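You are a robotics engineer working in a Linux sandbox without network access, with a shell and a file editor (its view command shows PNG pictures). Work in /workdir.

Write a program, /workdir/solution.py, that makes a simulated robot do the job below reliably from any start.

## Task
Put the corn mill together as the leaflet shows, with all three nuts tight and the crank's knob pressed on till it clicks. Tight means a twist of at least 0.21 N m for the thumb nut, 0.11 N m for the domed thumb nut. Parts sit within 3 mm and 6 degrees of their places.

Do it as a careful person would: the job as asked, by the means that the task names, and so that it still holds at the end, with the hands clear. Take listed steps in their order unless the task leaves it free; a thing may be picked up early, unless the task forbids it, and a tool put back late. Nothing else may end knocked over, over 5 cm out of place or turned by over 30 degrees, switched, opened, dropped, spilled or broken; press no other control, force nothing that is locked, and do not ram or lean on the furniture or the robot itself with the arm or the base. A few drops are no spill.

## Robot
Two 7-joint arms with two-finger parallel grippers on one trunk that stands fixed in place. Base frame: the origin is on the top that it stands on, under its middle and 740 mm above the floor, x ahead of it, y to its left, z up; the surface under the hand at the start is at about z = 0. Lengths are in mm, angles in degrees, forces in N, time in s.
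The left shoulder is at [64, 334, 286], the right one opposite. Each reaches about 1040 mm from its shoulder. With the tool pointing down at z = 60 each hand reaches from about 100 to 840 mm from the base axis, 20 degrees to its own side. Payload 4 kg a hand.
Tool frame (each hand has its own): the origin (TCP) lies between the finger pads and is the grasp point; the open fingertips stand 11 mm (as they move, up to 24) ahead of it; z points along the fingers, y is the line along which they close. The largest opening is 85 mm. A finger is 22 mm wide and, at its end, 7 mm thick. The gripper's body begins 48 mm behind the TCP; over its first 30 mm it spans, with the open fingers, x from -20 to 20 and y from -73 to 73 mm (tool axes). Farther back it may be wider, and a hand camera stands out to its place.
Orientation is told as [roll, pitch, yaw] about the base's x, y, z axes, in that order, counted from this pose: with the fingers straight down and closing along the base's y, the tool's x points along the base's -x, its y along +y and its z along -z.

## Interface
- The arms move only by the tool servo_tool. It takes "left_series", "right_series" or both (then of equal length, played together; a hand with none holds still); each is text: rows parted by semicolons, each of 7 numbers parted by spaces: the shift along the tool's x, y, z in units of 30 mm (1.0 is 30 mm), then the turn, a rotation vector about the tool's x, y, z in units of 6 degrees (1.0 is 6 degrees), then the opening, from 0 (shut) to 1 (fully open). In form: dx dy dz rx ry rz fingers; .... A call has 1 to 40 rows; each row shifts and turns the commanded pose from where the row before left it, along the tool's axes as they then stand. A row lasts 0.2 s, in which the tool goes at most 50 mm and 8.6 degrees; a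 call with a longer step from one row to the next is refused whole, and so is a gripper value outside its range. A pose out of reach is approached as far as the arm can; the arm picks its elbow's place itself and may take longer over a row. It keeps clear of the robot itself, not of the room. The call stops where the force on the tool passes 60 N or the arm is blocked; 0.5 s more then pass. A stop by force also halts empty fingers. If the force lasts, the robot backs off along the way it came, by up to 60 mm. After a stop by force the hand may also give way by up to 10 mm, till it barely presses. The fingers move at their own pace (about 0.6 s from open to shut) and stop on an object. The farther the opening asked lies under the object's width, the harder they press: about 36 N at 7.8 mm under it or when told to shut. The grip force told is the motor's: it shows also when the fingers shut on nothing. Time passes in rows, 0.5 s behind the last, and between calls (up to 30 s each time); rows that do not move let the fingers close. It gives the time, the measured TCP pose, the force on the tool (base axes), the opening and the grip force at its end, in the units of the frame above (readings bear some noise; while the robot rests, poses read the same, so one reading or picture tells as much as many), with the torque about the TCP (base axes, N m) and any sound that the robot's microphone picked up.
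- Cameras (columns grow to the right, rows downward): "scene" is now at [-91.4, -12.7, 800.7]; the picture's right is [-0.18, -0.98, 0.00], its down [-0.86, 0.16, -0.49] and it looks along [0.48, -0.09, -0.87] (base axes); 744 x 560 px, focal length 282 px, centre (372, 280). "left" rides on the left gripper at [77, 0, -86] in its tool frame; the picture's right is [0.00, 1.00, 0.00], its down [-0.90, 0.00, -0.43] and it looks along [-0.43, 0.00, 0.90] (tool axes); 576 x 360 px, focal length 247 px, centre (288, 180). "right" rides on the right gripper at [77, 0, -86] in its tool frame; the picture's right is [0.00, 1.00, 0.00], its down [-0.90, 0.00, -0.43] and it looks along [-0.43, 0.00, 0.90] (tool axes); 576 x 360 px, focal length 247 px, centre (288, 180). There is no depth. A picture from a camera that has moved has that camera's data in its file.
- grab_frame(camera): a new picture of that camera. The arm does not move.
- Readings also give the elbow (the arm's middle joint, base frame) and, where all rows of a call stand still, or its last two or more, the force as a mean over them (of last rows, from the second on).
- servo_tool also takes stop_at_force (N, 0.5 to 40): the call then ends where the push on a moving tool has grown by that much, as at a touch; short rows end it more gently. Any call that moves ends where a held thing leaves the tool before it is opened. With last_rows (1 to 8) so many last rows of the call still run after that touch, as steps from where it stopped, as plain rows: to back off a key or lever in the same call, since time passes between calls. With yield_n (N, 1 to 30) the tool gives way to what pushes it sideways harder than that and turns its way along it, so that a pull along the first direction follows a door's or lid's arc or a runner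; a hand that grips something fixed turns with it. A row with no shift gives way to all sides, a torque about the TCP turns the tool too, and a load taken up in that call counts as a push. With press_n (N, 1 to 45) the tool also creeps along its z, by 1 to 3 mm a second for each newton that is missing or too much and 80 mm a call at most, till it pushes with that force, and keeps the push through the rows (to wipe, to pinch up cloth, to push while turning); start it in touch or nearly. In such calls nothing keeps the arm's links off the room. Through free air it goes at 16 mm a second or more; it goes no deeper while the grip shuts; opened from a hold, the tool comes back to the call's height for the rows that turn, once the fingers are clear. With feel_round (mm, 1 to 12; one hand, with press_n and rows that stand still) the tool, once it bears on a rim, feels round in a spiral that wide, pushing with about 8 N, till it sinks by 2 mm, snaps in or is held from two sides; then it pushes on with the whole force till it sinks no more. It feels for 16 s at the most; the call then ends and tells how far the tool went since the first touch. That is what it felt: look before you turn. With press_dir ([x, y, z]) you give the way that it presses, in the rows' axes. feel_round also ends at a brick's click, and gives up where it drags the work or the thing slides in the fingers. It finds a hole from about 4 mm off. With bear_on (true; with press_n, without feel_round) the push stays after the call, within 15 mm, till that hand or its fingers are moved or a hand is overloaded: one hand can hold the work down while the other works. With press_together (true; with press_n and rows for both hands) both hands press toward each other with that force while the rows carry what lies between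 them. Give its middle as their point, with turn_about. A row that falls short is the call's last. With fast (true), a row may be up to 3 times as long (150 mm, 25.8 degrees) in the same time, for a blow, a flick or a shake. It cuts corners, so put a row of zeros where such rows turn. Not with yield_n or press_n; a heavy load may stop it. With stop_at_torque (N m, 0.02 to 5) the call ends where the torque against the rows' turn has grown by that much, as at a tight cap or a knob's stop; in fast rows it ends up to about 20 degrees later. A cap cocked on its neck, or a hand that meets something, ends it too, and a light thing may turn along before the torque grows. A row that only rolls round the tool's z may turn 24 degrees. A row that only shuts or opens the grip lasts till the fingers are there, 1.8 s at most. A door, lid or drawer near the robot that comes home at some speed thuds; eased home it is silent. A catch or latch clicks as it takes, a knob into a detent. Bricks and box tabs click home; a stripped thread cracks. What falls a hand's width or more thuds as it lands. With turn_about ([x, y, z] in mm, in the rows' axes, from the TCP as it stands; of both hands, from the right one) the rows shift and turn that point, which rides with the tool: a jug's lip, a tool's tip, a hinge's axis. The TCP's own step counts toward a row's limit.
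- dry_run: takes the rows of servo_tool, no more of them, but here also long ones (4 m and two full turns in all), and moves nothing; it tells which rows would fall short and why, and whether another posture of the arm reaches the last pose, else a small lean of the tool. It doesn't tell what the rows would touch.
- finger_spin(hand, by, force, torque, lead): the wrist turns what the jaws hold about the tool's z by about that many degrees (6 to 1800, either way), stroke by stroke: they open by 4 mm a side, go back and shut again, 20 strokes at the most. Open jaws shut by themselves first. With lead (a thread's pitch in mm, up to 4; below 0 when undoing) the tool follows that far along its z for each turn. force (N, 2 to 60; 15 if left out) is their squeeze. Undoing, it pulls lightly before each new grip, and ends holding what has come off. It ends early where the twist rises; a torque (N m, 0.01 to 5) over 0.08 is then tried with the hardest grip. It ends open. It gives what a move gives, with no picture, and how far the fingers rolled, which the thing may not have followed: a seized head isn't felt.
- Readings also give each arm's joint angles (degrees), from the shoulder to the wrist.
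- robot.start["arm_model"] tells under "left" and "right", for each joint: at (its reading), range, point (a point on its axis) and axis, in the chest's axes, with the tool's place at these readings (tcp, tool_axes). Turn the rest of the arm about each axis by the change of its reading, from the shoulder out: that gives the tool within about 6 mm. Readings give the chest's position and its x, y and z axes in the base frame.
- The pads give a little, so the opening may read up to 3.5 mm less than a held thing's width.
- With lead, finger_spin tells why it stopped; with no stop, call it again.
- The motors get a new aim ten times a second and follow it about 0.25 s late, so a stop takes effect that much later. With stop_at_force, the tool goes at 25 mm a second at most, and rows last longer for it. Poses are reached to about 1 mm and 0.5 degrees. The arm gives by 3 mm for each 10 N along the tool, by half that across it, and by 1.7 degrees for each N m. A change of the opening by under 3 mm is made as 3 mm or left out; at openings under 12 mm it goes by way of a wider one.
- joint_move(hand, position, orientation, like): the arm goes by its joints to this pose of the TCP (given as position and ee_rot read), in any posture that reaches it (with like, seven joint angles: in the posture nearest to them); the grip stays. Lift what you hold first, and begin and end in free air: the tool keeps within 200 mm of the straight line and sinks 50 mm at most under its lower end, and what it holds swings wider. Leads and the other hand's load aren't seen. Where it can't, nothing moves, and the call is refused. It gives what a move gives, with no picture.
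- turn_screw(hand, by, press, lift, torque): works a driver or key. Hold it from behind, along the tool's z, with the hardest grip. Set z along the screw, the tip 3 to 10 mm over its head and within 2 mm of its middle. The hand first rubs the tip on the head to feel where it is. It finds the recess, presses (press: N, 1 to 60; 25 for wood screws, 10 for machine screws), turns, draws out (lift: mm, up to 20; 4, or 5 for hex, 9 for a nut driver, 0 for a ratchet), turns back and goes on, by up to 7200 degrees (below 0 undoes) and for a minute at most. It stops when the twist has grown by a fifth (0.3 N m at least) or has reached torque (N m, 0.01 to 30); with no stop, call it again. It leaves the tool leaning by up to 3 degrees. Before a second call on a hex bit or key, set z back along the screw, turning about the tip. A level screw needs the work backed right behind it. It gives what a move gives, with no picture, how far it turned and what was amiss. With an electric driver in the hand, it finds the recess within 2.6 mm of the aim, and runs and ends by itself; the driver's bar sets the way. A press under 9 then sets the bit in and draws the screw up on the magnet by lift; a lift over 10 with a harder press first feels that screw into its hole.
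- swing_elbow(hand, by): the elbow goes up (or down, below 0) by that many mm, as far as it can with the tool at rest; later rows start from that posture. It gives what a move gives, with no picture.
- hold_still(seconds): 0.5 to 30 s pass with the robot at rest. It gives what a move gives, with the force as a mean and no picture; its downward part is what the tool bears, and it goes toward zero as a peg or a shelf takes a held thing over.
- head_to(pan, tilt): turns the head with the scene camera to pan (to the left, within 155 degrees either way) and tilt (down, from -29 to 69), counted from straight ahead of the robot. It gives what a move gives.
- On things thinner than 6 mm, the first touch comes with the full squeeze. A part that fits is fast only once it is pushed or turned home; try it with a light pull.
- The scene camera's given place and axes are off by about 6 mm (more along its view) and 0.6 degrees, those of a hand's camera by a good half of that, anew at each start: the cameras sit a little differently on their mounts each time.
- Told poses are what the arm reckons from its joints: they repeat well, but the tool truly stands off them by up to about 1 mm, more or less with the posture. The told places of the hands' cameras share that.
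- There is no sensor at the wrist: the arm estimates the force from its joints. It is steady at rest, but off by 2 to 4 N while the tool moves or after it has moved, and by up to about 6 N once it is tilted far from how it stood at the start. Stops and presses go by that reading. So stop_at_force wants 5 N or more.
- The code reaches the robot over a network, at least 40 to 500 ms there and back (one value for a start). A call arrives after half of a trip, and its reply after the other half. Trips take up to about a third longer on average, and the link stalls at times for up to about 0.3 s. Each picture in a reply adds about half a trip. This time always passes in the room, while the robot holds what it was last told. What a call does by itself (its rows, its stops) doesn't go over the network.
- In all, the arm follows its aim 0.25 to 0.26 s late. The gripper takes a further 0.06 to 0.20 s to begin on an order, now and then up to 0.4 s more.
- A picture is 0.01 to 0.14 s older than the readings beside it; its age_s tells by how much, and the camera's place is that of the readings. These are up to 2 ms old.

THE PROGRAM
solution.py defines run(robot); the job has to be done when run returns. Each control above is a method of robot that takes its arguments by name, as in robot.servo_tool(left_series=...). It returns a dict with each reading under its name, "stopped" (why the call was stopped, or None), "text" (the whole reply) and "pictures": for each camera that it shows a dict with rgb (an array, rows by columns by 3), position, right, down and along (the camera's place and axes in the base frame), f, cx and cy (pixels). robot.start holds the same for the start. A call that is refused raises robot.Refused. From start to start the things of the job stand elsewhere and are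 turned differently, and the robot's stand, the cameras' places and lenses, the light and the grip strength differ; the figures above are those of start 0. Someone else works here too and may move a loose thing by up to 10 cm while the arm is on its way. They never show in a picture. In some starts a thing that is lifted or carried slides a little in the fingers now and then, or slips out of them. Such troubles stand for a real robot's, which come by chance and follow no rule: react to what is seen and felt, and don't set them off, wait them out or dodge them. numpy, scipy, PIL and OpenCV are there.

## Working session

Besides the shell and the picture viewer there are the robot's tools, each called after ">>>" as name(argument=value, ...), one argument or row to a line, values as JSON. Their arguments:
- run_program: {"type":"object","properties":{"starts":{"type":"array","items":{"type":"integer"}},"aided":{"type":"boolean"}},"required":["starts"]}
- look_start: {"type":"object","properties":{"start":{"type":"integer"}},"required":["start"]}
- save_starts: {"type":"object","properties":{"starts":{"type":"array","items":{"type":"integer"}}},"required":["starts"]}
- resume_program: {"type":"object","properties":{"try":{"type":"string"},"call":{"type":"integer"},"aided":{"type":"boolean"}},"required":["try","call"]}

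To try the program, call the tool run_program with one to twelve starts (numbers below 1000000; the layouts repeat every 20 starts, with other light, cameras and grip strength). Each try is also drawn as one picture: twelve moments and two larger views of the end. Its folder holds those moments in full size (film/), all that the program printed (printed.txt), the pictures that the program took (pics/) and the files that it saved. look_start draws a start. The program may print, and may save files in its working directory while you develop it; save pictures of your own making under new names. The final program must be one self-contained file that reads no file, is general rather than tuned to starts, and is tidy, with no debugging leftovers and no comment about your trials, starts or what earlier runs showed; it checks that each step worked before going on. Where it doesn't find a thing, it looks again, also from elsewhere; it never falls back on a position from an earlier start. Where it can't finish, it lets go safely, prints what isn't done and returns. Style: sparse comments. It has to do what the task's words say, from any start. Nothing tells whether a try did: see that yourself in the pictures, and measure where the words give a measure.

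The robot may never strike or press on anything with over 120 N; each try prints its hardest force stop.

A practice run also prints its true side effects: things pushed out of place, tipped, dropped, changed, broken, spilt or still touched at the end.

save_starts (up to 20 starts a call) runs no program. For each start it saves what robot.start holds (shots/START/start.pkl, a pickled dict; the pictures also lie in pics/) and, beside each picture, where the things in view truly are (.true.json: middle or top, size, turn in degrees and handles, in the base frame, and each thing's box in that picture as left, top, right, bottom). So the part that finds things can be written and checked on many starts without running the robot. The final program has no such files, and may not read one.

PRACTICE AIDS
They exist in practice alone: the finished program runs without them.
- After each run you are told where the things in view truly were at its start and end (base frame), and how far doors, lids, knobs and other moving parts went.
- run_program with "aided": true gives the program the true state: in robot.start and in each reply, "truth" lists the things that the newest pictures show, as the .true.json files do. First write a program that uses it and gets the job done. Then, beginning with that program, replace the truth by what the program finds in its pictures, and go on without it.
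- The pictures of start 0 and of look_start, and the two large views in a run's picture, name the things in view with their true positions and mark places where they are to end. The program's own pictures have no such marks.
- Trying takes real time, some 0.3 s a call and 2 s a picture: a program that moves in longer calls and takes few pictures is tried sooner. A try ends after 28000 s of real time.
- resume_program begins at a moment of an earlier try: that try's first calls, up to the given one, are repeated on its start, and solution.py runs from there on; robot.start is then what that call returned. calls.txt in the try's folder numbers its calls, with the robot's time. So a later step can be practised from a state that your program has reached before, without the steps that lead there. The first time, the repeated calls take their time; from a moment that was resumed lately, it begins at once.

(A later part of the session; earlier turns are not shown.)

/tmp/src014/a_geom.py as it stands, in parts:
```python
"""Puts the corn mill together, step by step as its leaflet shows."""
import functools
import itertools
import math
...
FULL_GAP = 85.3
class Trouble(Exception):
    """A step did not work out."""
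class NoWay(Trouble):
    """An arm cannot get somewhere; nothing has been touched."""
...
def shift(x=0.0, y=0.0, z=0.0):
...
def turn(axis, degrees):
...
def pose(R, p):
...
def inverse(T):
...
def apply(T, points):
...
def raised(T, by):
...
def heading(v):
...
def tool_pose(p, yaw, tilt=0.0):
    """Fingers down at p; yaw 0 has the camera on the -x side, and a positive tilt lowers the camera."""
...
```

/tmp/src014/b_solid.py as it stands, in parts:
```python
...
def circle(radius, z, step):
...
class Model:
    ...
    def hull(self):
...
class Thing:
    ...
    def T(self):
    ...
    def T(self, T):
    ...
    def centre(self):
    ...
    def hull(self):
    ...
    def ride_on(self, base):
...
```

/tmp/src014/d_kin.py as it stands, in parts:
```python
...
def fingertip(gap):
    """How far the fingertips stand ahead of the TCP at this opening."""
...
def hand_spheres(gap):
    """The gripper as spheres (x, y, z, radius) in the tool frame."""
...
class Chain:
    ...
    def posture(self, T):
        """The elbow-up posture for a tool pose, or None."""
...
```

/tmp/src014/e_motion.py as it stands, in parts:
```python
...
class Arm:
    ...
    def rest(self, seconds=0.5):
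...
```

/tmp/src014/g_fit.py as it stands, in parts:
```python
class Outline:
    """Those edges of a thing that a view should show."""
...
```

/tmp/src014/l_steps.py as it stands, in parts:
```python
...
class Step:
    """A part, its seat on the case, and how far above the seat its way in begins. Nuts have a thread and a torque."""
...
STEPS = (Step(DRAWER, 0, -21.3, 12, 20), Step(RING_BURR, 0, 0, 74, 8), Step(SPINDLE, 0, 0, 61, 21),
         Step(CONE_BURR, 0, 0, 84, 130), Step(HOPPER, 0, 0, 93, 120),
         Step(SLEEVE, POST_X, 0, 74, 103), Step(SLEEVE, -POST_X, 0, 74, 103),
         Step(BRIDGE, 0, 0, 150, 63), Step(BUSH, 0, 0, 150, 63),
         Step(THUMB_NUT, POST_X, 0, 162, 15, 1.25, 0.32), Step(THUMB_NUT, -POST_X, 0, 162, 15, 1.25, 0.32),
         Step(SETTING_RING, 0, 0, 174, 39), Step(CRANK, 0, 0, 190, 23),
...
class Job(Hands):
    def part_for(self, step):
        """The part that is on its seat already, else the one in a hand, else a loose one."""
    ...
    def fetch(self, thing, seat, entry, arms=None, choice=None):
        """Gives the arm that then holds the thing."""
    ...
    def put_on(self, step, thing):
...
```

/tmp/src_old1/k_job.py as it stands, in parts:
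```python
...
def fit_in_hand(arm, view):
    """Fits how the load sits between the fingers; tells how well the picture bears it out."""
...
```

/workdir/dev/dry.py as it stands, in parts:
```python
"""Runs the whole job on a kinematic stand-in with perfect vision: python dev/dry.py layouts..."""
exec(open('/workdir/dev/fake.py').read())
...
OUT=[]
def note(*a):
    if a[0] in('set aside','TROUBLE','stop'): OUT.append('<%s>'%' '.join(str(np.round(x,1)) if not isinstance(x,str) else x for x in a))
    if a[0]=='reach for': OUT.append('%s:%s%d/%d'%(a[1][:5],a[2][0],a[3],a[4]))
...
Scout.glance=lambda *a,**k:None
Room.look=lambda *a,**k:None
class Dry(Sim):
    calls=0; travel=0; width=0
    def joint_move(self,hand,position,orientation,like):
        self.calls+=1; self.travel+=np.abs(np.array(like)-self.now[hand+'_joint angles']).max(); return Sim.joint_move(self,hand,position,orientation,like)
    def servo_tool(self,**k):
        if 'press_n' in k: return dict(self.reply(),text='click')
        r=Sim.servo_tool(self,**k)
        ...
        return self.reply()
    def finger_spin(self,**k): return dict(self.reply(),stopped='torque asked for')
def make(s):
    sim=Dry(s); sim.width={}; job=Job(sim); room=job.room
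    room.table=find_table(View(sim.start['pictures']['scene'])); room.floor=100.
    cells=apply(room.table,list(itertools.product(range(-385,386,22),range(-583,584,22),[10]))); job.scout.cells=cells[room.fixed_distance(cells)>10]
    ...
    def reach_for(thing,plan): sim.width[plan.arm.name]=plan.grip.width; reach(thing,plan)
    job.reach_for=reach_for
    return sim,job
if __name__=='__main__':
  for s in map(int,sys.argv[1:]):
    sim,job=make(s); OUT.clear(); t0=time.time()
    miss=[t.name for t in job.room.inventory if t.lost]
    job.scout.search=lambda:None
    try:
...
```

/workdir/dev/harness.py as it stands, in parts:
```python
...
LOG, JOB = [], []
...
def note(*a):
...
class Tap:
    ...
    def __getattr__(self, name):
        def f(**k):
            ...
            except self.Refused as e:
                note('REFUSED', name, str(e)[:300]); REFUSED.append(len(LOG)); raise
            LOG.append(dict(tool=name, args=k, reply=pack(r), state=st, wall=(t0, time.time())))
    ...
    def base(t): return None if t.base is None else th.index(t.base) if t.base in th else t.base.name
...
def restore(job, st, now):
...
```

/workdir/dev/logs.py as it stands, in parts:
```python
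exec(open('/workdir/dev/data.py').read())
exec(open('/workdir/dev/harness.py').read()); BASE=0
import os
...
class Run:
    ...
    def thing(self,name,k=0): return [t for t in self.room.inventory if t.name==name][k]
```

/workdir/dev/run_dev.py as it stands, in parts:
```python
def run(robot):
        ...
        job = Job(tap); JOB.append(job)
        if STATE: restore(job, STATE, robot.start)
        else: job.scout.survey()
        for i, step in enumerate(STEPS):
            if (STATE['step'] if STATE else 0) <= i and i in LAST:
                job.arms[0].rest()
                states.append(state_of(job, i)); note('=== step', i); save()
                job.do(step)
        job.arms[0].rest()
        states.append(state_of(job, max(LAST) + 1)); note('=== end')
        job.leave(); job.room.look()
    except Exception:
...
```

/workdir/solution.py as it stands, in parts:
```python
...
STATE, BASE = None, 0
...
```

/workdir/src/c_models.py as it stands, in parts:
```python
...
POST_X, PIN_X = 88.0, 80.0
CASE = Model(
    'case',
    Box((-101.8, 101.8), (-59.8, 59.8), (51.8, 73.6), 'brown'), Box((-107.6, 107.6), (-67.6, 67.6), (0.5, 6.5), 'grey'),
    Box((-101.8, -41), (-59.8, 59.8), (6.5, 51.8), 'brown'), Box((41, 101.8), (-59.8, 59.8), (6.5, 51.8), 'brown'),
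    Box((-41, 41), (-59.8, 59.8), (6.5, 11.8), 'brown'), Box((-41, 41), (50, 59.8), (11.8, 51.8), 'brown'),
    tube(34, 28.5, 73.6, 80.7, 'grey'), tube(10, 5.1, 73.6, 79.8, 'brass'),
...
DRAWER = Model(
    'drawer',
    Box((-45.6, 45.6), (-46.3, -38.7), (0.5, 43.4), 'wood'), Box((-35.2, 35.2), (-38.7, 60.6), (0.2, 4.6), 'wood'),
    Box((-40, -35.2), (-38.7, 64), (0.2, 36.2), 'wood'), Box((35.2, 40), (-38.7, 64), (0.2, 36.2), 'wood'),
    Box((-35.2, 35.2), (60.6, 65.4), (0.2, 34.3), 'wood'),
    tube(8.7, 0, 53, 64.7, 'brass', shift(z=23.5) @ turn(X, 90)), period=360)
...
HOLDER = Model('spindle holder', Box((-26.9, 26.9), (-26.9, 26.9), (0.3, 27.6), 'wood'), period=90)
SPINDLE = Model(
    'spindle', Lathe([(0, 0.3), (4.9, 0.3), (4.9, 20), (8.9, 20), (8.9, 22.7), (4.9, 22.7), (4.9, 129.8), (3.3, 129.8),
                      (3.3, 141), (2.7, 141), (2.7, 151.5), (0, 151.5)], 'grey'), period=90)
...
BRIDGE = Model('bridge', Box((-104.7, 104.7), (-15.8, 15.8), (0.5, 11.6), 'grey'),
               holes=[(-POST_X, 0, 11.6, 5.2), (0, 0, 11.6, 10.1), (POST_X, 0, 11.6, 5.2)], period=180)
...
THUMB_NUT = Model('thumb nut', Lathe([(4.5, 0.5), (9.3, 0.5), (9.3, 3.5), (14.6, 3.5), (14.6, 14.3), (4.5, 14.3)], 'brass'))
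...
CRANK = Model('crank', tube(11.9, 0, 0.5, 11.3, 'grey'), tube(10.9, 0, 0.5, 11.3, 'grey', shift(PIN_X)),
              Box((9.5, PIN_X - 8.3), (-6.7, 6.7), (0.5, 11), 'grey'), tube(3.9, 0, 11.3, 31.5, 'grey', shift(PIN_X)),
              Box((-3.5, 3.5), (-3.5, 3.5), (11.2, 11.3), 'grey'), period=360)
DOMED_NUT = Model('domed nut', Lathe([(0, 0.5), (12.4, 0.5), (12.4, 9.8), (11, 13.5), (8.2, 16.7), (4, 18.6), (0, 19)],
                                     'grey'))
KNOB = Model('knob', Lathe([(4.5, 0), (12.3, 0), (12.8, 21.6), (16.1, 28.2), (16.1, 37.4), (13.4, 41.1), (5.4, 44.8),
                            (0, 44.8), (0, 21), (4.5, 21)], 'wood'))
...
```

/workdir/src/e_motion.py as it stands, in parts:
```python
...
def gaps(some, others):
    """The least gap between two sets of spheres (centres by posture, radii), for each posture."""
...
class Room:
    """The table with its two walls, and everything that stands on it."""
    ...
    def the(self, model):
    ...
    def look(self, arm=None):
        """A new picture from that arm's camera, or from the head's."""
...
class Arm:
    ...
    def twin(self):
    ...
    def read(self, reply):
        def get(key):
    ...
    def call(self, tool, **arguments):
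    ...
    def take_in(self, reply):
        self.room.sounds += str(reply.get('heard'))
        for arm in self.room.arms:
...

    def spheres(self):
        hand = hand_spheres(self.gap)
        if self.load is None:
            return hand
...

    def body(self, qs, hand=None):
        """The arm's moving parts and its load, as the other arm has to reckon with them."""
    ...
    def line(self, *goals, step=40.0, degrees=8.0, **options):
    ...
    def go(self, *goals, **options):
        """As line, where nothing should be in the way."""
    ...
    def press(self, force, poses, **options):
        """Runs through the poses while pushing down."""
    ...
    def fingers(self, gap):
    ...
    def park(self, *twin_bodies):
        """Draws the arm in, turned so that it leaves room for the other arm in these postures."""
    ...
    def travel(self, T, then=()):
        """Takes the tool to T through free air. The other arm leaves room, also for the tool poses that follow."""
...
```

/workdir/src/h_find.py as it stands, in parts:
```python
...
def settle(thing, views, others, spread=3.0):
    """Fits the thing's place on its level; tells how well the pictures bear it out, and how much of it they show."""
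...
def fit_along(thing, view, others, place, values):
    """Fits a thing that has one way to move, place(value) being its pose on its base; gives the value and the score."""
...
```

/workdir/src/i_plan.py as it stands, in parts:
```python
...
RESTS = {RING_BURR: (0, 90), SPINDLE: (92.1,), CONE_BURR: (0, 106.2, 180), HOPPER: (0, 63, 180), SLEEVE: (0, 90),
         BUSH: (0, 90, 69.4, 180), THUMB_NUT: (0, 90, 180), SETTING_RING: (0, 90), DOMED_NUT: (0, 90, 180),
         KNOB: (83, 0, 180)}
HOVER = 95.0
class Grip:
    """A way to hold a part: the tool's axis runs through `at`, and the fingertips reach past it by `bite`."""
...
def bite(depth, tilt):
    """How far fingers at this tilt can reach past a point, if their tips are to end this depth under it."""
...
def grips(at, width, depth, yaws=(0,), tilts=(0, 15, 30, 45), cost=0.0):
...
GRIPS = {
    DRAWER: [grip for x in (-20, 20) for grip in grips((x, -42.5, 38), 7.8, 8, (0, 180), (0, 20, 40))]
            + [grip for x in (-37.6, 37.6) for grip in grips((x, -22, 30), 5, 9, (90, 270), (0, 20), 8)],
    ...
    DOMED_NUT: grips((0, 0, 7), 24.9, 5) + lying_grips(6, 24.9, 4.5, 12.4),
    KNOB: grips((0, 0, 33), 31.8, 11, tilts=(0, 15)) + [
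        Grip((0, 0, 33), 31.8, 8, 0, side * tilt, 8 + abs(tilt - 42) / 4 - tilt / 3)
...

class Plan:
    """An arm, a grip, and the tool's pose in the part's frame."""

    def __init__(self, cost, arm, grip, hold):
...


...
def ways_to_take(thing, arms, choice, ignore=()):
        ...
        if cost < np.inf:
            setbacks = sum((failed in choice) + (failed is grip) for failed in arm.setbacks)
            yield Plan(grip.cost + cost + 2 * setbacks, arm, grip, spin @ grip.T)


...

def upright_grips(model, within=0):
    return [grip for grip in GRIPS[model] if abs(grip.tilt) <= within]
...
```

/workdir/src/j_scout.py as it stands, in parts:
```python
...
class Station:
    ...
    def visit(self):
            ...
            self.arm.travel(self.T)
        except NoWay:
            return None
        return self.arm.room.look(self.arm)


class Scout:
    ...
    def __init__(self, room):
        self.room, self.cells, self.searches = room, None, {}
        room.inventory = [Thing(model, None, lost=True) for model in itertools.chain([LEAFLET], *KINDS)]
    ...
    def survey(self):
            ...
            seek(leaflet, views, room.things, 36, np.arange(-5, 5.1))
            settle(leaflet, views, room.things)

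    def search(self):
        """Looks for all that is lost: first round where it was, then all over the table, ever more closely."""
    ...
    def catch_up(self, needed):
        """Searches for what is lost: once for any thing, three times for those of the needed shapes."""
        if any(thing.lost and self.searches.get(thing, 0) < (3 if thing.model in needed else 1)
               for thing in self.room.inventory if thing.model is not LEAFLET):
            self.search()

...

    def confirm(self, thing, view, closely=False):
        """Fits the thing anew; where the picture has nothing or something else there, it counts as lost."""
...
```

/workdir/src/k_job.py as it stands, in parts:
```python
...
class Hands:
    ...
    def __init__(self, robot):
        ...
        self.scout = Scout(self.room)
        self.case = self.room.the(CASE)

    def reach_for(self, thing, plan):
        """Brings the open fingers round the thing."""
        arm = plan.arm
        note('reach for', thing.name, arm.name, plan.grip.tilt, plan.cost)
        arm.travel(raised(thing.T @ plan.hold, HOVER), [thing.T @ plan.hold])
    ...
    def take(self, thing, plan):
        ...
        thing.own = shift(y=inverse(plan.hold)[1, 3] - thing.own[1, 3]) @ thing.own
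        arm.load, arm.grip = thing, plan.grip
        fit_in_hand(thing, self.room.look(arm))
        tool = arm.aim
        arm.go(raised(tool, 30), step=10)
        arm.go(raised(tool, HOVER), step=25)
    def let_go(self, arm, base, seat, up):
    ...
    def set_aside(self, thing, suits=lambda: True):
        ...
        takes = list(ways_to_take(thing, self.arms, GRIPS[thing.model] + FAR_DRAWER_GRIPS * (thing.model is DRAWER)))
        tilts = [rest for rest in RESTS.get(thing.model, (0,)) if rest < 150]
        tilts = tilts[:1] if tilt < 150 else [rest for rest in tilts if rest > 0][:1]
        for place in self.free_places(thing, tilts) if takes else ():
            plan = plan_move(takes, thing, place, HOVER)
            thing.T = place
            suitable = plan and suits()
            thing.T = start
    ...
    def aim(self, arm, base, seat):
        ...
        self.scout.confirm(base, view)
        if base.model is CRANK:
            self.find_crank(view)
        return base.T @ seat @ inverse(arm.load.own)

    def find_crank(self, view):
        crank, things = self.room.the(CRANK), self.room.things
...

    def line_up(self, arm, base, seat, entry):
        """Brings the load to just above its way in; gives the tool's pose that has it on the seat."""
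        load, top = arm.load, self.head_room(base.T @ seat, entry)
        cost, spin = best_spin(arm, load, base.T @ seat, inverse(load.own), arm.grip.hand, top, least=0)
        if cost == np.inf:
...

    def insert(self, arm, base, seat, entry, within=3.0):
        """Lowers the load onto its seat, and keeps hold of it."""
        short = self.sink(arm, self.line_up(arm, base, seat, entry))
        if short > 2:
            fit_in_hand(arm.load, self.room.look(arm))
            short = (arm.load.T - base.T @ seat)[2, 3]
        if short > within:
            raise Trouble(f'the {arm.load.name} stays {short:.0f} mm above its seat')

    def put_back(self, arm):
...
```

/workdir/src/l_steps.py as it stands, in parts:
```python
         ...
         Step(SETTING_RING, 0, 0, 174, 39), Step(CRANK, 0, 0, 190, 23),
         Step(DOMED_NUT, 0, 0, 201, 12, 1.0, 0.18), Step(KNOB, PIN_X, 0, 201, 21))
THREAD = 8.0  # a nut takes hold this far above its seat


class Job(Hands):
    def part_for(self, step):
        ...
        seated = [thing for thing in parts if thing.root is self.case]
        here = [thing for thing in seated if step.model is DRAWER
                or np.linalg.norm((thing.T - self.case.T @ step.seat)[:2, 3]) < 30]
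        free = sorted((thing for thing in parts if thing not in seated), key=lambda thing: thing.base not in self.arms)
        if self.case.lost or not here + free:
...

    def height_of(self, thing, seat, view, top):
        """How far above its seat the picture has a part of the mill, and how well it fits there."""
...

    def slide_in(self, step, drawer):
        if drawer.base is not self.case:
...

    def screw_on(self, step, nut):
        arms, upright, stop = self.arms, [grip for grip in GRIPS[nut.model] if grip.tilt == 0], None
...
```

```bash
cd /workdir; python - <<'E'
def sub(f,a,b,n=1):
    s=open(f).read(); assert s.count(a)>=1,(f,a); assert n==0 or s.count(a)==n,(f,a,s.count(a)); open(f,'w').write(s.replace(a,b))
def cut(f,a,b,new):
    s=open(f).read(); i=s.index(a); j=s.index(b,i) if b else len(s); open(f,'w').write(s[:i]+new+s[j:])
sub('src/a_geom.py','import functools\n','import contextlib\nimport functools\n')
f='src/e_motion.py'
sub(f,'''    def spheres(self):
        hand = hand_spheres(self.gap)
''','''    def reluctance(self, grip):
        """What counts against this arm and this grip after setbacks."""
        return 2 * (len(self.setbacks) + self.setbacks.count(grip))

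    def spheres(self):
        hand = hand_spheres(self.gap)
''')
f='src/i_plan.py'
sub(f,'''            setbacks = sum((failed in choice) + (failed is grip) for failed in arm.setbacks)
            yield Plan(grip.cost + cost + 2 * setbacks, arm, grip, spin @ grip.T)
''','''            yield Plan(grip.cost + cost + arm.reluctance(grip), arm, grip, spin @ grip.T)
''')
sub(f,'''    KNOB: grips((0, 0, 33), 31.8, 11, tilts=(0, 15)) + [''','''    KNOB: grips((0, 0, 33), 31.8, 11, tilts=(0,)) + [''')
sub(f,'''

class Plan:''','''FORKS = [Grip((PIN_X, 0, 6), 22, min(bite(14, tilt), 9), by + 180 * (tilt > 0), tilt, abs(by) / 8 - abs(tilt) / 3)
         for by in (0, 15, -15, 30, -30, 45, -45) for tilt in (45, 60, 72, -60, -72)]


class Plan:''')
cut(f,'def upright_grips',None,'''def upright_grips(model):
    return [grip for grip in GRIPS[model] if grip.tilt == 0]


def plan_from_above(thing, arms):
    plan = min(ways_to_take(thing, arms, upright_grips(thing.model)), key=lambda plan: plan.cost, default=None)
    if plan is None:
        raise NoWay(f'the {thing.name} is out of reach')
    return plan


def hanging(yaw, sag):
    """The crank's pose on the case; its end sags by the play that it has on the spindle."""
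    return shift(z=190) @ turn(Z, yaw) @ shift(12) @ turn(Y, sag) @ shift(-12)


def plan_fork(arms, crank, level):
    """How one hand forks the end of the crank, lying level at that pose, and leaves the other room to turn the nut."""
    hand, best = hand_spheres(40), Plan(np.inf, None, None, None)
    nut_hold = raised(level, 13) @ upright_grips(DOMED_NUT)[0].T
    for arm in arms:
        turning = [arm.twin.chain.posture(raised(nut_hold @ turn(Z, yaw), h)) for yaw in range(0, 360, 45) for h in (0, 70)]
        turning = np.array([q for q in turning if q is not None])
        for grip in FORKS if len(turning) > 8 else ():
            cost = grip.cost + arm.reluctance(grip) + strain(arm, level @ grip.T, 60, hand, [crank])
            if cost < best.cost:
                gap = gaps(arm.twin.body(turning, hand[::2]), arm.body(arm.chain.posture(level @ grip.T), hand[::2])).min()
                cost += max(70 - gap, 0) / 2
                if gap > 25 and cost < best.cost:
                    best = Plan(cost, arm, grip, grip.T)
    return best
''')
f='src/j_scout.py'
sub(f,"self.room, self.cells, self.searches = room, None, {}","self.room, self.cells, self.searches, self.surveyed = room, None, {}, False")
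sub(f,'''            settle(leaflet, views, room.things)
''','''            settle(leaflet, views, room.things)
        self.surveyed = True
''')
sub(f,'''those of the needed shapes."""
''','''those of the needed shapes."""
        if not self.surveyed:
            self.survey()
''')
sub(f,'''    def confirm(self, thing, view, closely=False):''','''    def spot_crank(self):
        """Looks which way the crank on the mill points; small differences are left to the hands."""
        case, crank, things = self.room.the(CASE), self.room.the(CRANK), self.room.things
        view = self.look_closely(apply(case.T, circle(PIN_X, 200, 30)[:, :3]), 240, 0, 180, 15)
        if view:
            self.confirm(case, view)
            start, kept = crank.own, fit_along(crank, view, things, lambda by: turn(Z, by) @ start, [0.0])
            by, score = fit_along(crank, view, things, lambda by: turn(Z, by) @ start, np.arange(-180, 180, 1.5))
            note('crank', *kept, by, score)
            if abs(by) < 2.5 or score < max(kept[1] + 0.08, 0.3):
                crank.own = start

    def confirm(self, thing, view, closely=False):''')
sub(f,'''            start, kept = crank.own, fit_along(crank, view, things, lambda by: turn(Z, by) @ start, [0.0])
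            by, score = fit_along(crank, view, things, lambda by: turn(Z, by) @ start, np.arange(-180, 180, 1.5))
            note('crank', *kept, by, score)
            if abs(by) < 2.5 or score < max(kept[1] + 0.08, 0.3):
''','''            start, kept = crank.own, Outline(view, crank, things).score()
            by, score = fit_along(crank, view, things, lambda by: turn(Z, by) @ start, np.arange(-180, 180, 1.5))
            note('crank', kept, by, score)
            if abs(by) < 2.5 or score < max(kept + 0.1, 0.3):
''')
f='src/k_job.py'
sub(f,'''        self.case = self.room.the(CASE)
''','''        self.case, self.acting = self.room.the(CASE), None

    def begin(self, plan):
        self.acting, plan.arm.grip = plan.arm, plan.grip
        return plan.arm
''')
sub(f,'''        arm = plan.arm
        note('reach for',''','''        arm = self.begin(plan)
        note('reach for',''')
sub(f,'''        arm.load, arm.grip = thing, plan.grip
        fit_in_hand(thing, self.room.look(arm))
        tool = arm.aim
''','''        arm.load, tool = thing, arm.aim
''')
sub(f,'''        tilts = [rest for rest in RESTS.get(thing.model, (0,)) if rest < 150]
        tilts = tilts[:1] if tilt < 150 else [rest for rest in tilts if rest > 0][:1]
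''','''        rests = RESTS.get(thing.model, (0,))
        tilts = sorted({min(rests), rests[0]}) if tilt < 150 else [rest for rest in rests if rest > 0][:1]
''')
sub(f,"suitable = plan and suits()","suitable = plan and (tilt >= 150 or suits())")
cut(f,'''        if base.model is CRANK:
            self.find_crank(view)''','''    def line_up''','''        return base.T @ seat @ inverse(arm.load.own)

''')
sub(f,'''    def insert(self, arm, base, seat, entry, within=3.0):''','''    def insert(self, arm, base, seat, entry):''')
sub(f,'''        if short > 2:
            fit_in_hand(arm.load, self.room.look(arm))
            short = (arm.load.T - base.T @ seat)[2, 3]
        if short > within:
            raise Trouble(f'the {arm.load.name} stays {short:.0f} mm above its seat')
''','''        if short > 3.5:
            fit_in_hand(arm.load, self.room.look(arm))
            short = (arm.load.T - base.T @ seat)[2, 3]
        if short > 3.5:
            raise Trouble(f'the {arm.load.name} stays {short:.0f} mm above its seat')

    def feel_top(self, arm, thing):
        """Comes down on the thing with shut fingers; tells how far above its top they touch."""
        top = apply(thing.T, Z * thing.model.hull[:, 2].max())
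        tool = tool_pose(top, heading(-arm.T[:3, 0])) @ shift(z=-fingertip(0))
        arm.go(raised(arm.aim, (tool - arm.aim)[2, 3] + 20), step=10)
        arm.fingers(0)
        arm.go(raised(tool, 20))
        arm.line(raised(tool, -8), step=2, stop_at_force=5)
        arm.press(5, [arm.aim] * 4)
        note('top', thing.name, (arm.T - tool)[:3, 3], arm.force)
        return (arm.T - tool)[2, 3]
''')
sub(f,'''        load, top = arm.load, self.head_room(base.T @ seat, entry)
''','''        self.acting, load, top = arm, arm.load, self.head_room(base.T @ seat, entry)
''')
f='src/l_steps.py'
sub(f,'''         Step(DOMED_NUT, 0, 0, 201, 12, 1.0, 0.18), Step(KNOB, PIN_X, 0, 201, 21))
THREAD = 8.0  # a nut takes hold this far above its seat
''','''         Step(DOMED_NUT, 0, 0, 203, 10, 1.0, 0.18), Step(KNOB, PIN_X, 0, 201, 21))
TURNS = 6  # from where a nut takes hold to its seat
LOOSE_SAG, TIGHT_SAG = 7.0, 2.5  # of the crank, before and after its nut is on
ON_PIN = shift(PIN_X, 0, 11)
''')
sub(f,'''        here = [thing for thing in seated if step.model is DRAWER
                or np.linalg.norm((thing.T - self.case.T @ step.seat)[:2, 3]) < 30]
''','''        here = [thing for thing in seated if step.model in (DRAWER, KNOB)
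                or np.linalg.norm((thing.T - self.case.T @ step.seat)[:2, 3]) < 30]
''')
cut(f,'    def height_of','    def slide_in','''    def put_on(self, step, thing, seat=None):
        seat = step.seat if seat is None else seat
        if thing.base is not self.case:
            arm = self.fetch(thing, seat, step.entry)
            self.insert(arm, self.case, seat, step.entry)
            self.let_go(arm, self.case, seat, max(step.entry + 30, 80))

''')
cut(f,'    def screw_on',None,'''    def hang_crank(self, step, crank):
        """The crank goes on as in the leaflet, unless no hand could then hold it for its nut."""
        costs = {0: 0, 180: 25, 90: 50, 270: 50}
        yaw = min(costs, key=lambda yaw: costs[yaw] + plan_fork(self.arms, crank, self.case.T @ hanging(yaw, 0)).cost)
        note('crank yaw', yaw)
        self.put_on(step, crank, hanging(yaw, 0))
        crank.own = hanging(heading(crank.own[:, 0]), LOOSE_SAG)

    def screw_on(self, step, nut, arms=None, prepare=lambda: None):
        arms, thread = arms or self.arms, TURNS * step.pitch
        if nut.base is self.case:
            prepare()
            plan = plan_from_above(nut, arms)
            self.reach_for(nut, plan)
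            arm = plan.arm
        else:
            start = raised(step.seat, thread)
            arm = self.fetch(nut, start, step.entry - thread, arms, upright_grips(nut.model))
            prepare()
            self.insert(arm, self.case, start, step.entry - thread)
            arm.load, nut.base, nut.own = None, self.case, start
        self.tighten(arm, nut, step)
        arm.fingers(arm.grip.wide)
        high = self.feel_top(arm, nut)
        arm.go(raised(arm.aim, 60), step=15)
        if abs(high) > 2.5:
            nut.own = raised(step.seat, max(high, 0))
            raise Trouble(f'the {nut.name} is {high:.0f} mm off its seat')

    def tighten(self, arm, nut, step):
        """Spins the nut down, setting the fingers on it anew after each spell."""
        left = (nut.own - step.seat)[2, 3]
        end = raised(arm.T, (self.case.T @ step.seat @ arm.grip.T - arm.T)[2, 3])
        for _ in range(7):
            reply = arm.call('finger_spin', hand=arm.name, by=1800, lead=step.pitch, torque=step.torque)
            arm.aim, arm.opening = arm.T, arm.gap / FULL_GAP
            left = max(left - reply['fingers rolled'] / 360 * step.pitch, 0)
            nut.own = raised(step.seat, left)
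            note('spin', left, (arm.T - end)[:3, 3], arm.gap, arm.force, arm.torque)
            if 10 < arm.gap < arm.grip.width:
                nut.ride_on(None)
                nut.lost = True
                raise Trouble(f'the {nut.name} has come off')
            if 'torque asked for' in (reply['stopped'] or ''):
                nut.own = step.seat
                return
            arm.fingers(arm.grip.width + 9)
            arm.go(raised(pose(tool_pose(Z, heading(-arm.T[:3, 0]))[:3, :3], end[:3, 3]), left), step=2)
        raise Trouble(f'the {nut.name} does not get tight')

    def lock_crank(self, step, nut):
        """Screws on the domed nut. One hand forks the crank's end, or the spindle would turn along."""
        crank = self.room.the(CRANK)
        self.scout.spot_crank()
        yaw = heading(crank.own[:, 0])
        fork = plan_fork(self.arms, crank, self.case.T @ hanging(yaw, 0))
        if fork.arm is None:
            raise NoWay('no hand can hold the crank')
        note('fork', fork.arm.name, fork.cost, fork.grip.tilt)
        self.screw_on(step, nut, [fork.arm.twin], lambda: self.hold_crank(fork, hanging(yaw, 0) @ fork.hold))
        fork.arm.fingers(38)
        crank.own = hanging(yaw - 2, TIGHT_SAG)  # the nut has taken it along through the fork's play
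        self.withdraw()

    def hold_crank(self, fork, hold):
        arm = self.begin(fork)
        arm.travel(raised(self.case.T @ hold, 60), [self.case.T @ hold])
        arm.fingers(40)
        arm.go(self.case.T @ hold, step=4, stop_at_force=10)
        arm.fingers(0)
        note('forked', arm.gap)
        if not 12 < arm.gap < 32:
            raise Trouble('the fingers missed the crank')
        arm.fingers(25)
        arm.busy = True

    def press_on(self, step, knob):
        crank = self.room.the(CRANK)
        if knob.base is not crank:
            self.scout.spot_crank()
            seat = shift(*apply(crank.own @ ON_PIN, Z * step.entry) - Z * step.entry)
            arm = self.fetch(knob, seat, step.entry, choice=upright_grips(KNOB))
            self.find_pin(arm, self.line_up(arm, self.case, seat, step.entry), step.entry)
            crank.own = hanging(heading((inverse(self.case.T) @ knob.T)[:, 3]), TIGHT_SAG)
            self.let_go(arm, crank, ON_PIN, 60)
        plan = plan_from_above(knob, self.arms)
        arm = self.begin(plan)
        arm.travel(raised(knob.T @ plan.hold, 60))
        if self.feel_top(arm, knob) < -10:
            knob.ride_on(None)
            knob.lost = True
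            raise Trouble('the knob is not on its pin')
        for push in range(10, 45, 6):  # the pin leans outward under the push
            arm.press(push, [shift(*crank.T[:2, 0] * min(k / 5, 1)) @ arm.aim for k in range(1, 10)])
            note('press knob', push, (arm.T - knob.T)[:3, 3], arm.force)
            if 'snap' in self.room.sounds:
                arm.go(raised(arm.aim, 60), step=6)
                return
        raise Trouble('the knob does not click')

    def find_pin(self, arm, tool, entry):
        """Lowers the knob onto its pin. It hops about to find it, as the crank would swing away from a rub."""
        self.room.sounds = ''
        for spot in np.vstack([[0, 0], circle(2.2, 0, 2.3)[:, :2], circle(4.2, 0, 2.6)[:, :2]]):
            there = shift(*spot) @ tool
            arm.go(raised(arm.aim, (tool - arm.aim)[2, 3] + entry + 4), raised(there, entry + 4), step=5)
            stopped = arm.line(raised(there, -9), step=2, stop_at_force=6)
            if stopped and (arm.T - tool)[2, 3] > 11:
                arm.press(6, [arm.aim] * 4)
            note('pin', spot, stopped, (arm.T - there)[:3, 3], arm.force)
            if not stopped:
                break
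            if (arm.T - tool)[2, 3] < 11:
                return
        raise Trouble('the knob does not find its pin')

    def do(self, step):
        """Does one step, with more tries if it goes wrong."""
        actions = {DRAWER: self.slide_in, THUMB_NUT: self.screw_on, CRANK: self.hang_crank, DOMED_NUT: self.lock_crank,
                   KNOB: self.press_on}
        for arm in self.arms:
            arm.setbacks = []
        for attempt in range(8):
            self.acting = None
            try:
                if attempt:
                    self.withdraw()
                self.scout.catch_up([CASE, step.model] + [HOLDER] * (step.model is SPINDLE))
                for arm in self.arms:
                    if arm.load and (arm.load.model is not step.model or attempt % 2 == 0):
                        self.put_back(arm)
                actions.get(step.model, self.put_on)(step, self.part_for(step))
                return True
            except Trouble as trouble:
                print(f'{step.model.name}: {trouble}')
                note('TROUBLE', str(trouble))
                if self.acting:
                    self.acting.setbacks += [self.acting.grip] * (4 if isinstance(trouble, NoWay) else 1)
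        return False

    def leave(self):
        """Puts down what is held and draws the arms in."""
        for _ in range(3 if self.scout.surveyed else 0):
            with contextlib.suppress(Trouble):
                self.withdraw()
                for arm in self.arms:
                    if arm.load:
                        self.put_back(arm)
                for arm in self.arms:
                    arm.park()
                return


def run(robot):
    job, steps = Job(robot), list(STEPS)
    try:
        while steps and job.do(steps[0]):
            del steps[0]
    finally:
        job.leave()
        print(f'Not fitted: {", ".join(step.model.name for step in steps)}.' if steps else 'The mill is put together.')
''')
f='dev/run_dev.py'
sub(f,"job.arms[0].rest()","job.arms[0].call('hold_still', seconds=0.5)",0)
sub(f,"                job.do(step)\n","                if not job.do(step): print('FAILED', i); note('FAILED', i); break\n")
sub(f,"        else: job.scout.survey()\n","")
sub(f,"        if STATE: restore(job, STATE, robot.start)\n","        if STATE: restore(job, STATE, robot.start); job.scout.surveyed = True\n")
sub(f,"job.leave(); job.room.look()","job.leave(); job.room.look(); print('end')")
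f='dev/harness.py'
sub(f,"note('REFUSED', name, str(e)[:300])","note('REFUSED', name, str(e)[:300], {a: np.round(b) for a, b in k.items() if a in ('position', 'like')}, JOB and [a.q.round() for a in JOB[0].arms])")
E
cat dev/lib.py
```

```text
import glob,pickle,json,sys,time
import numpy as np
np.set_printoptions(precision=2,suppress=True,linewidth=170)
for f in sorted(glob.glob('/workdir/src/*.py')):
    exec(compile(open(f).read(),f,'exec'))
def shot(s):
    st=pickle.load(open(f'/workdir/shots/{s}/start.pkl','rb'))
    tr={}
    for c in ('scene','left','right'):
        j=json.load(open(f'/workdir/shots/{s}/pics/000_{c}.true.json'))
        for t in (j['things'] if isinstance(j,dict) else j): tr[(t['name'],tuple(t['centre']))]=t
    return st,list(tr.values())
def note(*a): print(*[round(float(x),2) if isinstance(x,(float,np.floating)) else x for x in a])
```

```bash
cd /workdir; export OMP_NUM_THREADS=1 OPENBLAS_NUM_THREADS=1; python - <<'E'
def sub(f,a,b,n=1):
    s=open(f).read(); assert s.count(a)>=1,(f,a); assert n==0 or s.count(a)==n,(f,a,s.count(a)); open(f,'w').write(s.replace(a,b))
f='src/l_steps.py'
sub(f,'''        end = raised(arm.T, (self.case.T @ step.seat @ arm.grip.T - arm.T)[2, 3])
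''','''        end = np.r_[arm.T[:2, 3], (step.seat @ arm.grip.T)[2, 3]]
''')
sub(f,"(arm.T - end)[:3, 3]","arm.T[:3, 3] - end")
sub(f,'''            arm.go(raised(pose(tool_pose(Z, heading(-arm.T[:3, 0]))[:3, :3], end[:3, 3]), left), step=2)
''','''            arm.go(tool_pose(end + left * Z, heading(-arm.T[:, 0])), step=2)
''')
sub(f,"if 'snap' in self.room.sounds:","if 'snap' in self.room.sounds or 'click' in self.room.sounds:")
sub('src/e_motion.py',"str(reply.get('heard'))","str(reply.get('heard', ''))")
sub('src/j_scout.py','''        except NoWay:
            return None
        return self.arm.room.look(self.arm)''','''        except NoWay:
            return None
        if self.arm.gap < 60:
            self.arm.fingers(FULL_GAP)
        return self.arm.room.look(self.arm)''')
s=open('dev/dry.py').read()
s=s.replace("if a[0] in('set aside','TROUBLE','stop')","if a[0] in('set aside','TROUBLE','fork','crank yaw')")
s=s.replace("dict(self.reply(),text='click')","dict(self.reply(),heard='snap')")
s=s.replace("    def finger_spin(self,**k): return dict(self.reply(),stopped='torque asked for')","""    spins=0
    def finger_spin(self,**k):
        self.spins+=1; self.now[k['hand']+'_finger_gap']=38
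        return dict(self.reply(),**{'fingers rolled':1080},stopped=None if self.spins%2 else 'torque asked for')""")
s=s.replace("    job.reach_for=reach_for\n","""    job.reach_for=reach_for
    hold,feel,pin=job.hold_crank,job.feel_top,job.find_pin
    def hold_crank(fork,h): sim.width[fork.arm.name]=22; hold(fork,h)
    def find_pin(*a):
        with contextlib.suppress(Trouble): pin(*a)
    job.hold_crank,job.feel_top,job.find_pin,job.scout.surveyed=hold_crank,lambda *a:feel(*a)*0,find_pin,True
""")
s=s.replace("Room.look=lambda *a,**k:None","Room.look=lambda *a,**k:None\nScout.spot_crank_=Scout.spot_crank\ndef spot(self):\n    case=self.room.the(CASE); seen=[]; Room.look=lambda *a:seen.append(1) or 1\n    self.look_closely(apply(case.T, circle(PIN_X, 200, 30)[:, :3]), 240, 0, 180, 15); Room.look=lambda *a,**k:None\n    if not seen: OUT.append('<NO VIEW>')\nScout.spot_crank=spot")
s=s.replace("            job.do(step)\n","            if not job.do(step): OUT.append('FAILED'); break\n")
s=s.replace("job.scout.search=lambda:None","job.scout.catch_up=lambda n:None")
open('dev/dry.py','w').write(s)
E
python dev/tl.py 014_start1 440 447 domed_thumb_nut thumb_nut;python dev/tl.py 014_start6 450 457 domed_thumb_nut thumb_nut; python dev/tl.py 014_start3 461 467 domed_thumb_nut thumb_nut
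(python dev/dry.py 0 1 2 3 4 5 6 7 8 9 > /tmp/d1.txt 2>&1 &  python dev/dry.py 10 11 12 13 14 15 16 17 18 19 > /tmp/d2.txt 2>&1; wait); cat /tmp/d1.txt /tmp/d2.txt | cut -c1-900
```

```text
440 grab_f thumb nut[416, -64, 170] y71 t0 [162, 177] thumb nut[251, -124, 170] y92 t0 [162, 177] domed thu[333, -93, 214] y-116 t0 [204, 224]
441 finger thumb nut[416, -63, 170] y71 t0 [162, 177] thumb nut[251, -124, 170] y92 t0 [162, 177] domed thu[334, -93, 213] y145 t0 [203, 222]
450 grab_f thumb nut[418, 160, 170] y-97 t0 [162, 177] thumb nut[414, -16, 170] y-104 t0 [162, 177] domed thu[416, 72, 214] y171 t0 [204, 223]
451 finger thumb nut[418, 160, 170] y-97 t0 [162, 177] thumb nut[414, -16, 170] y-104 t0 [162, 177] domed thu[416, 72, 213] y-113 t0 [203, 222]
456 servo_ thumb nut[418, 160, 170] y-97 t0 [162, 177] thumb nut[414, -16, 170] y-104 t0 [162, 177] domed thu[416, 72, 213] y-112 t0 [203, 222]
461 grab_f thumb nut[423, -87, 170] y-135 t0 [162, 177] thumb nut[432, 89, 170] y-40 t0 [162, 177] domed thu[428, 1, 214] y9 t0 [205, 224]
462 finger thumb nut[423, -87, 170] y-135 t0 [162, 177] thumb nut[432, 89, 170] y-40 t0 [162, 177] domed thu[428, 0, 213] y159 t0 [203, 222]
467 servo_ thumb nut[423, -87, 170] y-135 t0 [162, 177] thumb nut[432, 89, 170] y-40 t0 [162, 177] domed thu[428, 0, 213] y160 t0 [203, 222]
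Still running in the background as job /tmp/bash_jobs.1000/241f2b287e51 (pid 12970).
```

```bash
sleep 120; cat /tmp/d1.txt /tmp/d2.txt | cut -c1-900; ps aux | grep dry.py | head
```

```text
knob: no grip suits the knob
knob: no grip suits the knob
knob: no grip suits the knob
knob: no grip suits the knob
knob: no grip suits the knob
knob: no grip suits the knob
knob: no grip suits the knob
knob: no grip suits the knob
0 [] 78s 66 3934 <set aside hopper [520.3 389.7   0. ]> hoppe:l0/1 drawe:r0/3 ring :l0/1 spind:r-15/6 cone :l30/11 hoppe:l30/11 sleev:l0/1 sleev:l0/3 bridg:r0/2 bush:l15/8 <set aside thumb nut [213.1 102.7   0. ]> thumb:l30/12 thumb:r0/1 <set aside thumb nut [ 478.6 -380.5    0. ]> thumb:r15/9 thumb:r0/1 setti:r45/18 <crank yaw 0> crank:l-15/8 <fork left 21.2 45> domed:r0/8 <TROUBLE no grip suits the knob> <TROUBLE no grip suits the knob> <TROUBLE no grip suits the knob> <TROUBLE no grip suits the knob> <TROUBLE no grip suits the knob> <TROUBLE no grip suits the knob> <TROUBLE no grip suits the knob> <TROUBLE no grip suits the knob> FAILED
1 [] 70s 69 4633 drawe:r0/9 ring :l15/9 spind:r0/3 cone :l30/11 hoppe:r30/11 sleev:l0/1 sleev:r0/1 bridg:r0/1 bush:l-15/6 thumb:l0/1 thumb:l0/4 setti:r0/3 <crank yaw 0> crank:r0/1 <fork left 27.7 45> <set aside domed nut [ 332.9 -410.2    0. ]> domed:r15/9 domed:r0/9 <set aside knob [247.7  96.2   0. ]> knob:r-35/15 knob:r0/1
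thumb nut: the left arm has no free way
2 [] 67s 77 5211 <set aside thumb nut [208.9 -53.2   0. ]> thumb:l0/4 drawe:r20/8 ring :r45/17 spind:l15/8 cone :l30/11 hoppe:r-30/10 sleev:l0/1 sleev:l0/2 bridg:l0/2 bush:r0/1 <set aside thumb nut [ 143.4 -141.6    0. ]> thumb:l15/8 <TROUBLE the left arm has no free way> <set aside thumb nut [ 143.4 -141.6    0. ]> thumb:r45/18 thumb:l0/9 thumb:l0/2 setti:l0/1 <crank yaw 0> crank:l0/5 <fork right 20.9 45> <set aside domed nut [231.1 -97.1   0. ]> domed:l45/17 domed:l0/1 <set aside knob [209.1 -97.2   0. ]> knob:l-45/17 knob:l0/1
3 [] 69s 74 5124 <set aside bush [ 168.9 -116.6    0. ]> bush:l0/1 drawe:r0/4 ring :l30/12 spind:l0/1 cone :l30/11 hoppe:l30/11 sleev:l0/1 sleev:l0/3 bridg:r0/1 bush:l0/1 thumb:l0/13 thumb:r0/1 setti:l-15/6 <crank yaw 0> crank:l0/4 <fork right 21.0 72> <set aside domed nut [ 454.1 -250.3    0. ]> domed:r0/1 domed:l0/8 <set aside knob [ 366.1 -249.8    0. ]> knob:l-65/20 knob:l0/1
4 [] 61s 71 4217 <set aside hopper [ 534.  -436.7    0. ]> hoppe:r0/1 drawe:r0/9 ring :l0/1 spind:r15/11 cone :l30/11 hoppe:r30/11 sleev:l0/1 sleev:l0/3 bridg:r0/1 bush:l0/1 thumb:l0/1 thumb:l0/2 setti:l-15/6 <crank yaw 0> crank:l0/1 <fork right 24.1 45> domed:l0/1 <set aside knob [ 402.2 -348.4    0. ]> knob:l-35/11 knob:r0/3
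knob: no grip suits the knob
knob: no grip suits the knob
knob: no grip suits the knob
knob: no grip suits the knob
knob: no grip suits the knob
knob: no grip suits the knob
knob: no grip suits the knob
knob: no grip suits the knob
5 [] 55s 68 3929 drawe:r0/1 ring :l0/1 spind:r-15/7 cone :l30/11 hoppe:l30/11 sleev:l0/4 sleev:l15/7 bridg:r0/3 bush:r15/7 thumb:r0/3 thumb:l0/1 setti:r15/7 <crank yaw 0> crank:r0/6 <fork left 31.6 45> <set aside domed nut [ 383.  -257.1    0. ]> domed:r45/19 domed:r0/4 <TROUBLE no grip suits the knob> <TROUBLE no grip suits the knob> <TROUBLE no grip suits the knob> <TROUBLE no grip suits the knob> <TROUBLE no grip suits the knob> <TROUBLE no grip suits the knob> <TROUBLE no grip suits the knob> <TROUBLE no grip suits the knob> FAILED
6 [] 46s 66 4416 drawe:r0/10 ring :r0/1 spind:l0/7 cone :l30/11 hoppe:r-30/10 sleev:l0/1 sleev:l0/1 bridg:r0/2 bush:l0/3 thumb:l0/1 thumb:r0/1 setti:l0/1 <crank yaw 0> crank:l-15/9 <fork right 20.9 45> domed:l0/1 <set aside knob [ 361.9 -179.7    0. ]> knob:r-65/28 knob:l0/1
10 [] 71s 66 4140 drawe:r0/1 ring :l15/10 spind:l15/9 cone :l30/11 hoppe:l30/11 sleev:l0/1 sleev:l0/4 bridg:r15/6 bush:r0/1 thumb:r0/3 thumb:r0/2 setti:l15/7 <crank yaw 0> crank:l-15/16 <fork right 32.3 45> <set aside domed nut [ 366.  -307.9    0. ]> domed:r0/1 domed:l0/11 <set aside knob [ 278.  -307.1    0. ]> knob:r-35/11 knob:l0/3
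11 [] 63s 75 5091 drawe:r0/1 ring :l0/1 spind:r15/10 cone :r30/11 hoppe:l30/11 sleev:l0/1 sleev:r0/1 bridg:r0/1 bush:l0/1 thumb:l0/1 <set aside thumb nut [ 182.6 -145.1    0. ]> thumb:r30/16 thumb:l0/1 setti:l15/8 <crank yaw 0> crank:r0/6 <fork right 20.3 72> domed:l0/18 <set aside knob [ 337.5 -253.8    0. ]> knob:l55/12 knob:l0/1
12 [] 64s 72 4944 <set aside cone burr [ 118.8 -102.2    0. ]> cone :l0/1 <set aside thumb nut [250.1   8.6   0. ]> thumb:l15/6 drawe:l0/12 ring :r0/1 spind:r0/5 cone :l30/11 hoppe:r30/11 sleev:r0/3 sleev:r0/1 bridg:r0/2 bush:r0/2 thumb:r0/1 thumb:l0/2 setti:l-15/6 <crank yaw 0> crank:r15/9 <fork right 20.6 72> domed:l0/4 <set aside knob [315.7  75.1   0. ]> knob:l-65/37 knob:r0/1
knob: no grip suits the knob
knob: no grip suits the knob
knob: no grip suits the knob
knob: no grip suits the knob
knob: no grip suits the knob
knob: no grip suits the knob
knob: no grip suits the knob
knob: no grip suits the knob
13 [] 60s 69 4380 drawe:l0/2 ring :l0/3 spind:r0/1 cone :r30/11 hoppe:l30/11 sleev:r0/1 sleev:r0/1 bridg:r0/2 bush:r0/1 thumb:l0/1 thumb:r0/1 setti:r15/9 <crank yaw 0> crank:l-15/6 <fork right 24.2 45> <set aside domed nut [281.6  96.9   0. ]> domed:r0/3 domed:l0/4 <TROUBLE no grip suits the knob> <TROUBLE no grip suits the knob> <TROUBLE no grip suits the knob> <TROUBLE no grip suits the knob> <TROUBLE no grip suits the knob> <TROUBLE no grip suits the knob> <TROUBLE no grip suits the knob> <TROUBLE no grip suits the knob> FAILED
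bridge: no grip suits the bridge
bridge: no grip suits the bridge
bridge: no grip suits the bridge
bridge: no grip suits the bridge
bridge: no grip suits the bridge
bridge: no grip suits the bridge
bridge: no grip suits the bridge
bridge: no grip suits the bridge
14 [] 38s 30 2259 <set aside knob [ 115.5 -147.3    0. ]> knob:r55/27 drawe:l0/3 ring :l0/1 spind:r-15/6 cone :r30/11 hoppe:r30/11 sleev:l0/1 sleev:l0/4 <TROUBLE no grip suits the bridge> <TROUBLE no grip suits the bridge> <TROUBLE no grip suits the bridge> <TROUBLE no grip suits the bridge> <TROUBLE no grip suits the bridge> <TROUBLE no grip suits the bridge> <TROUBLE no grip suits the bridge> <TROUBLE no grip suits the bridge> FAILED
15 [] 64s 76 4705 <set aside ring burr [383.4 427.    0. ]> ring :l15/11 drawe:l20/13 ring :l0/3 spind:r15/14 cone :r30/11 hoppe:l30/11 sleev:l15/7 sleev:l0/1 bridg:r0/3 bush:r0/2 thumb:r0/2 thumb:l0/1 setti:r15/7 <crank yaw 180> crank:r0/1 <fork left 24.3 45> domed:r0/6 <set aside knob [ 251.8 -167.1    0. ]> knob:l45/15 knob:l0/1
16 [] 56s 75 4944 <set aside crank [ 153.5 -121.9    0. ]> crank:l15/10 drawe:r0/12 ring :r-15/8 spind:l0/4 cone :l30/13 hoppe:l30/11 sleev:r-15/6 sleev:l0/1 bridg:r15/7 bush:l30/14 thumb:l0/1 thumb:r0/1 setti:l0/1 <crank yaw 0> crank:l0/1 <fork right 21.9 45> domed:l0/1 <set aside knob [ 347.9 -208.7    0. ]> knob:l-45/14 knob:l0/1
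17 [] 65s 64 4506 drawe:l0/2 ring :r-15/6 spind:r0/2 cone :r30/11 hoppe:r30/11 sleev:r0/5 sleev:r0/1 bridg:r0/1 bush:r45/18 thumb:r0/4 <set aside thumb nut [314.6  45.6   0. ]> thumb:r15/10 thumb:r0/1 setti:r15/6 <crank yaw 0> crank:l-15/12 <fork right 20.5 45> <set aside domed nut [314.6  45.6   0. ]> domed:r15/8 domed:l0/2 <set aside knob [ 257.2 -571.3    0. ]> knob:r-65/25 knob:r0/5
knob: no grip suits the knob
knob: no grip suits the knob
knob: no grip suits the knob
knob: no grip suits the knob
knob: no grip suits the knob
knob: no grip suits the knob
knob: no grip suits the knob
knob: no grip suits the knob
18 [] 56s 70 4187 drawe:l0/1 ring :r0/1 spind:r-15/6 cone :r30/11 hoppe:l30/11 sleev:l0/6 sleev:l0/1 bridg:r0/2 bush:l30/11 <set aside thumb nut [ 203.2 -191.3    0. ]> thumb:l-15/10 thumb:l0/1 thumb:r0/2 setti:l-15/6 <crank yaw 0> crank:r0/1 <fork right 22.0 45> domed:l0/1 <TROUBLE no grip suits the knob> <TROUBLE no grip suits the knob> <TROUBLE no grip suits the knob> <TROUBLE no grip suits the knob> <TROUBLE no grip suits the knob> <TROUBLE no grip suits the knob> <TROUBLE no grip suits the knob> <TROUBLE no grip suits the knob> FAILED
19 [] 64s 67 4366 <set aside hopper [538.1 376.9   0. ]> hoppe:l15/10 drawe:l20/13 ring :l30/18 spind:l0/4 cone :l30/11 hoppe:l30/11 sleev:l0/4 sleev:l0/1 bridg:r0/3 bush:l0/1 thumb:l0/5 thumb:l0/1 setti:l0/1 <crank yaw 0> crank:l15/7 <fork right 21.5 45> domed:l0/2 <set aside knob [ 317.4 -150.8    0. ]> knob:l55/17 knob:l0/1
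agent    13742  0.0  0.0   4320  2664 ?        S    16:12   0:00 grep dry.py
```

```bash
cd /workdir; export OMP_NUM_THREADS=1 OPENBLAS_NUM_THREADS=1; tail -n +30 /tmp/d1.txt | cut -c1-700; cat > /tmp/f.py <<'E'
exec(open('/workdir/dev/dry.py').read().split("if __name__")[0])
for s in 8,14:
    sim,job=make(s); b=job.room.the(BRIDGE); print(s,b.centre,heading(b.T[:,0]),[a.foot for a in job.arms])
    print([(t.name,t.centre.round()) for t in job.room.things if np.linalg.norm(t.centre-b.centre)<200])
    for x in (-80,-60,-30,0,30,60,80):
      for a in job.arms:
        r=[]
        for g in grips((x,0,7),32,5,tilts=(0,15,30,45,55)):
            c=best_spin(a,b,b.T,g.T,g.hand,HOVER,job.room.loose,2.5)[0]; r.append('%d:%.0f'%(g.tilt,c)) if c<np.inf else 0
        print(x,a.name,r)
E
python /tmp/f.py
```

```text
8 [ 221.   -449.      6.05] -8.0 [array([ 60. , 329.7,   0. ]), array([  60. , -330.3,    0. ])]
[('bridge', array([ 221., -449.,    6.]))]
-80 left []
-80 right []
-60 left []
-60 right []
-30 left []
-30 right []
0 left []
0 right []
30 left []
30 right []
60 left []
60 right []
80 left []
80 right []
14 [ 161.   -341.      6.05] 96.00000000000001 [array([ 59.9, 330.1,   0. ]), array([  59.9, -329.9,    0. ])]
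[('bridge', array([ 161., -341.,    6.])), ('crank', array([ 342., -283.,   16.])), ('bush', array([ 227., -354.,   12.])), ('thumb nut', array([ 252., -487.,    7.]))]
-80 left []
-80 right ['45:6']
-60 left []
-60 right ['45:12']
-30 left []
-30 right []
0 left []
0 right []
30 left []
30 right []
60 left []
60 right []
80 left []
80 right []
```

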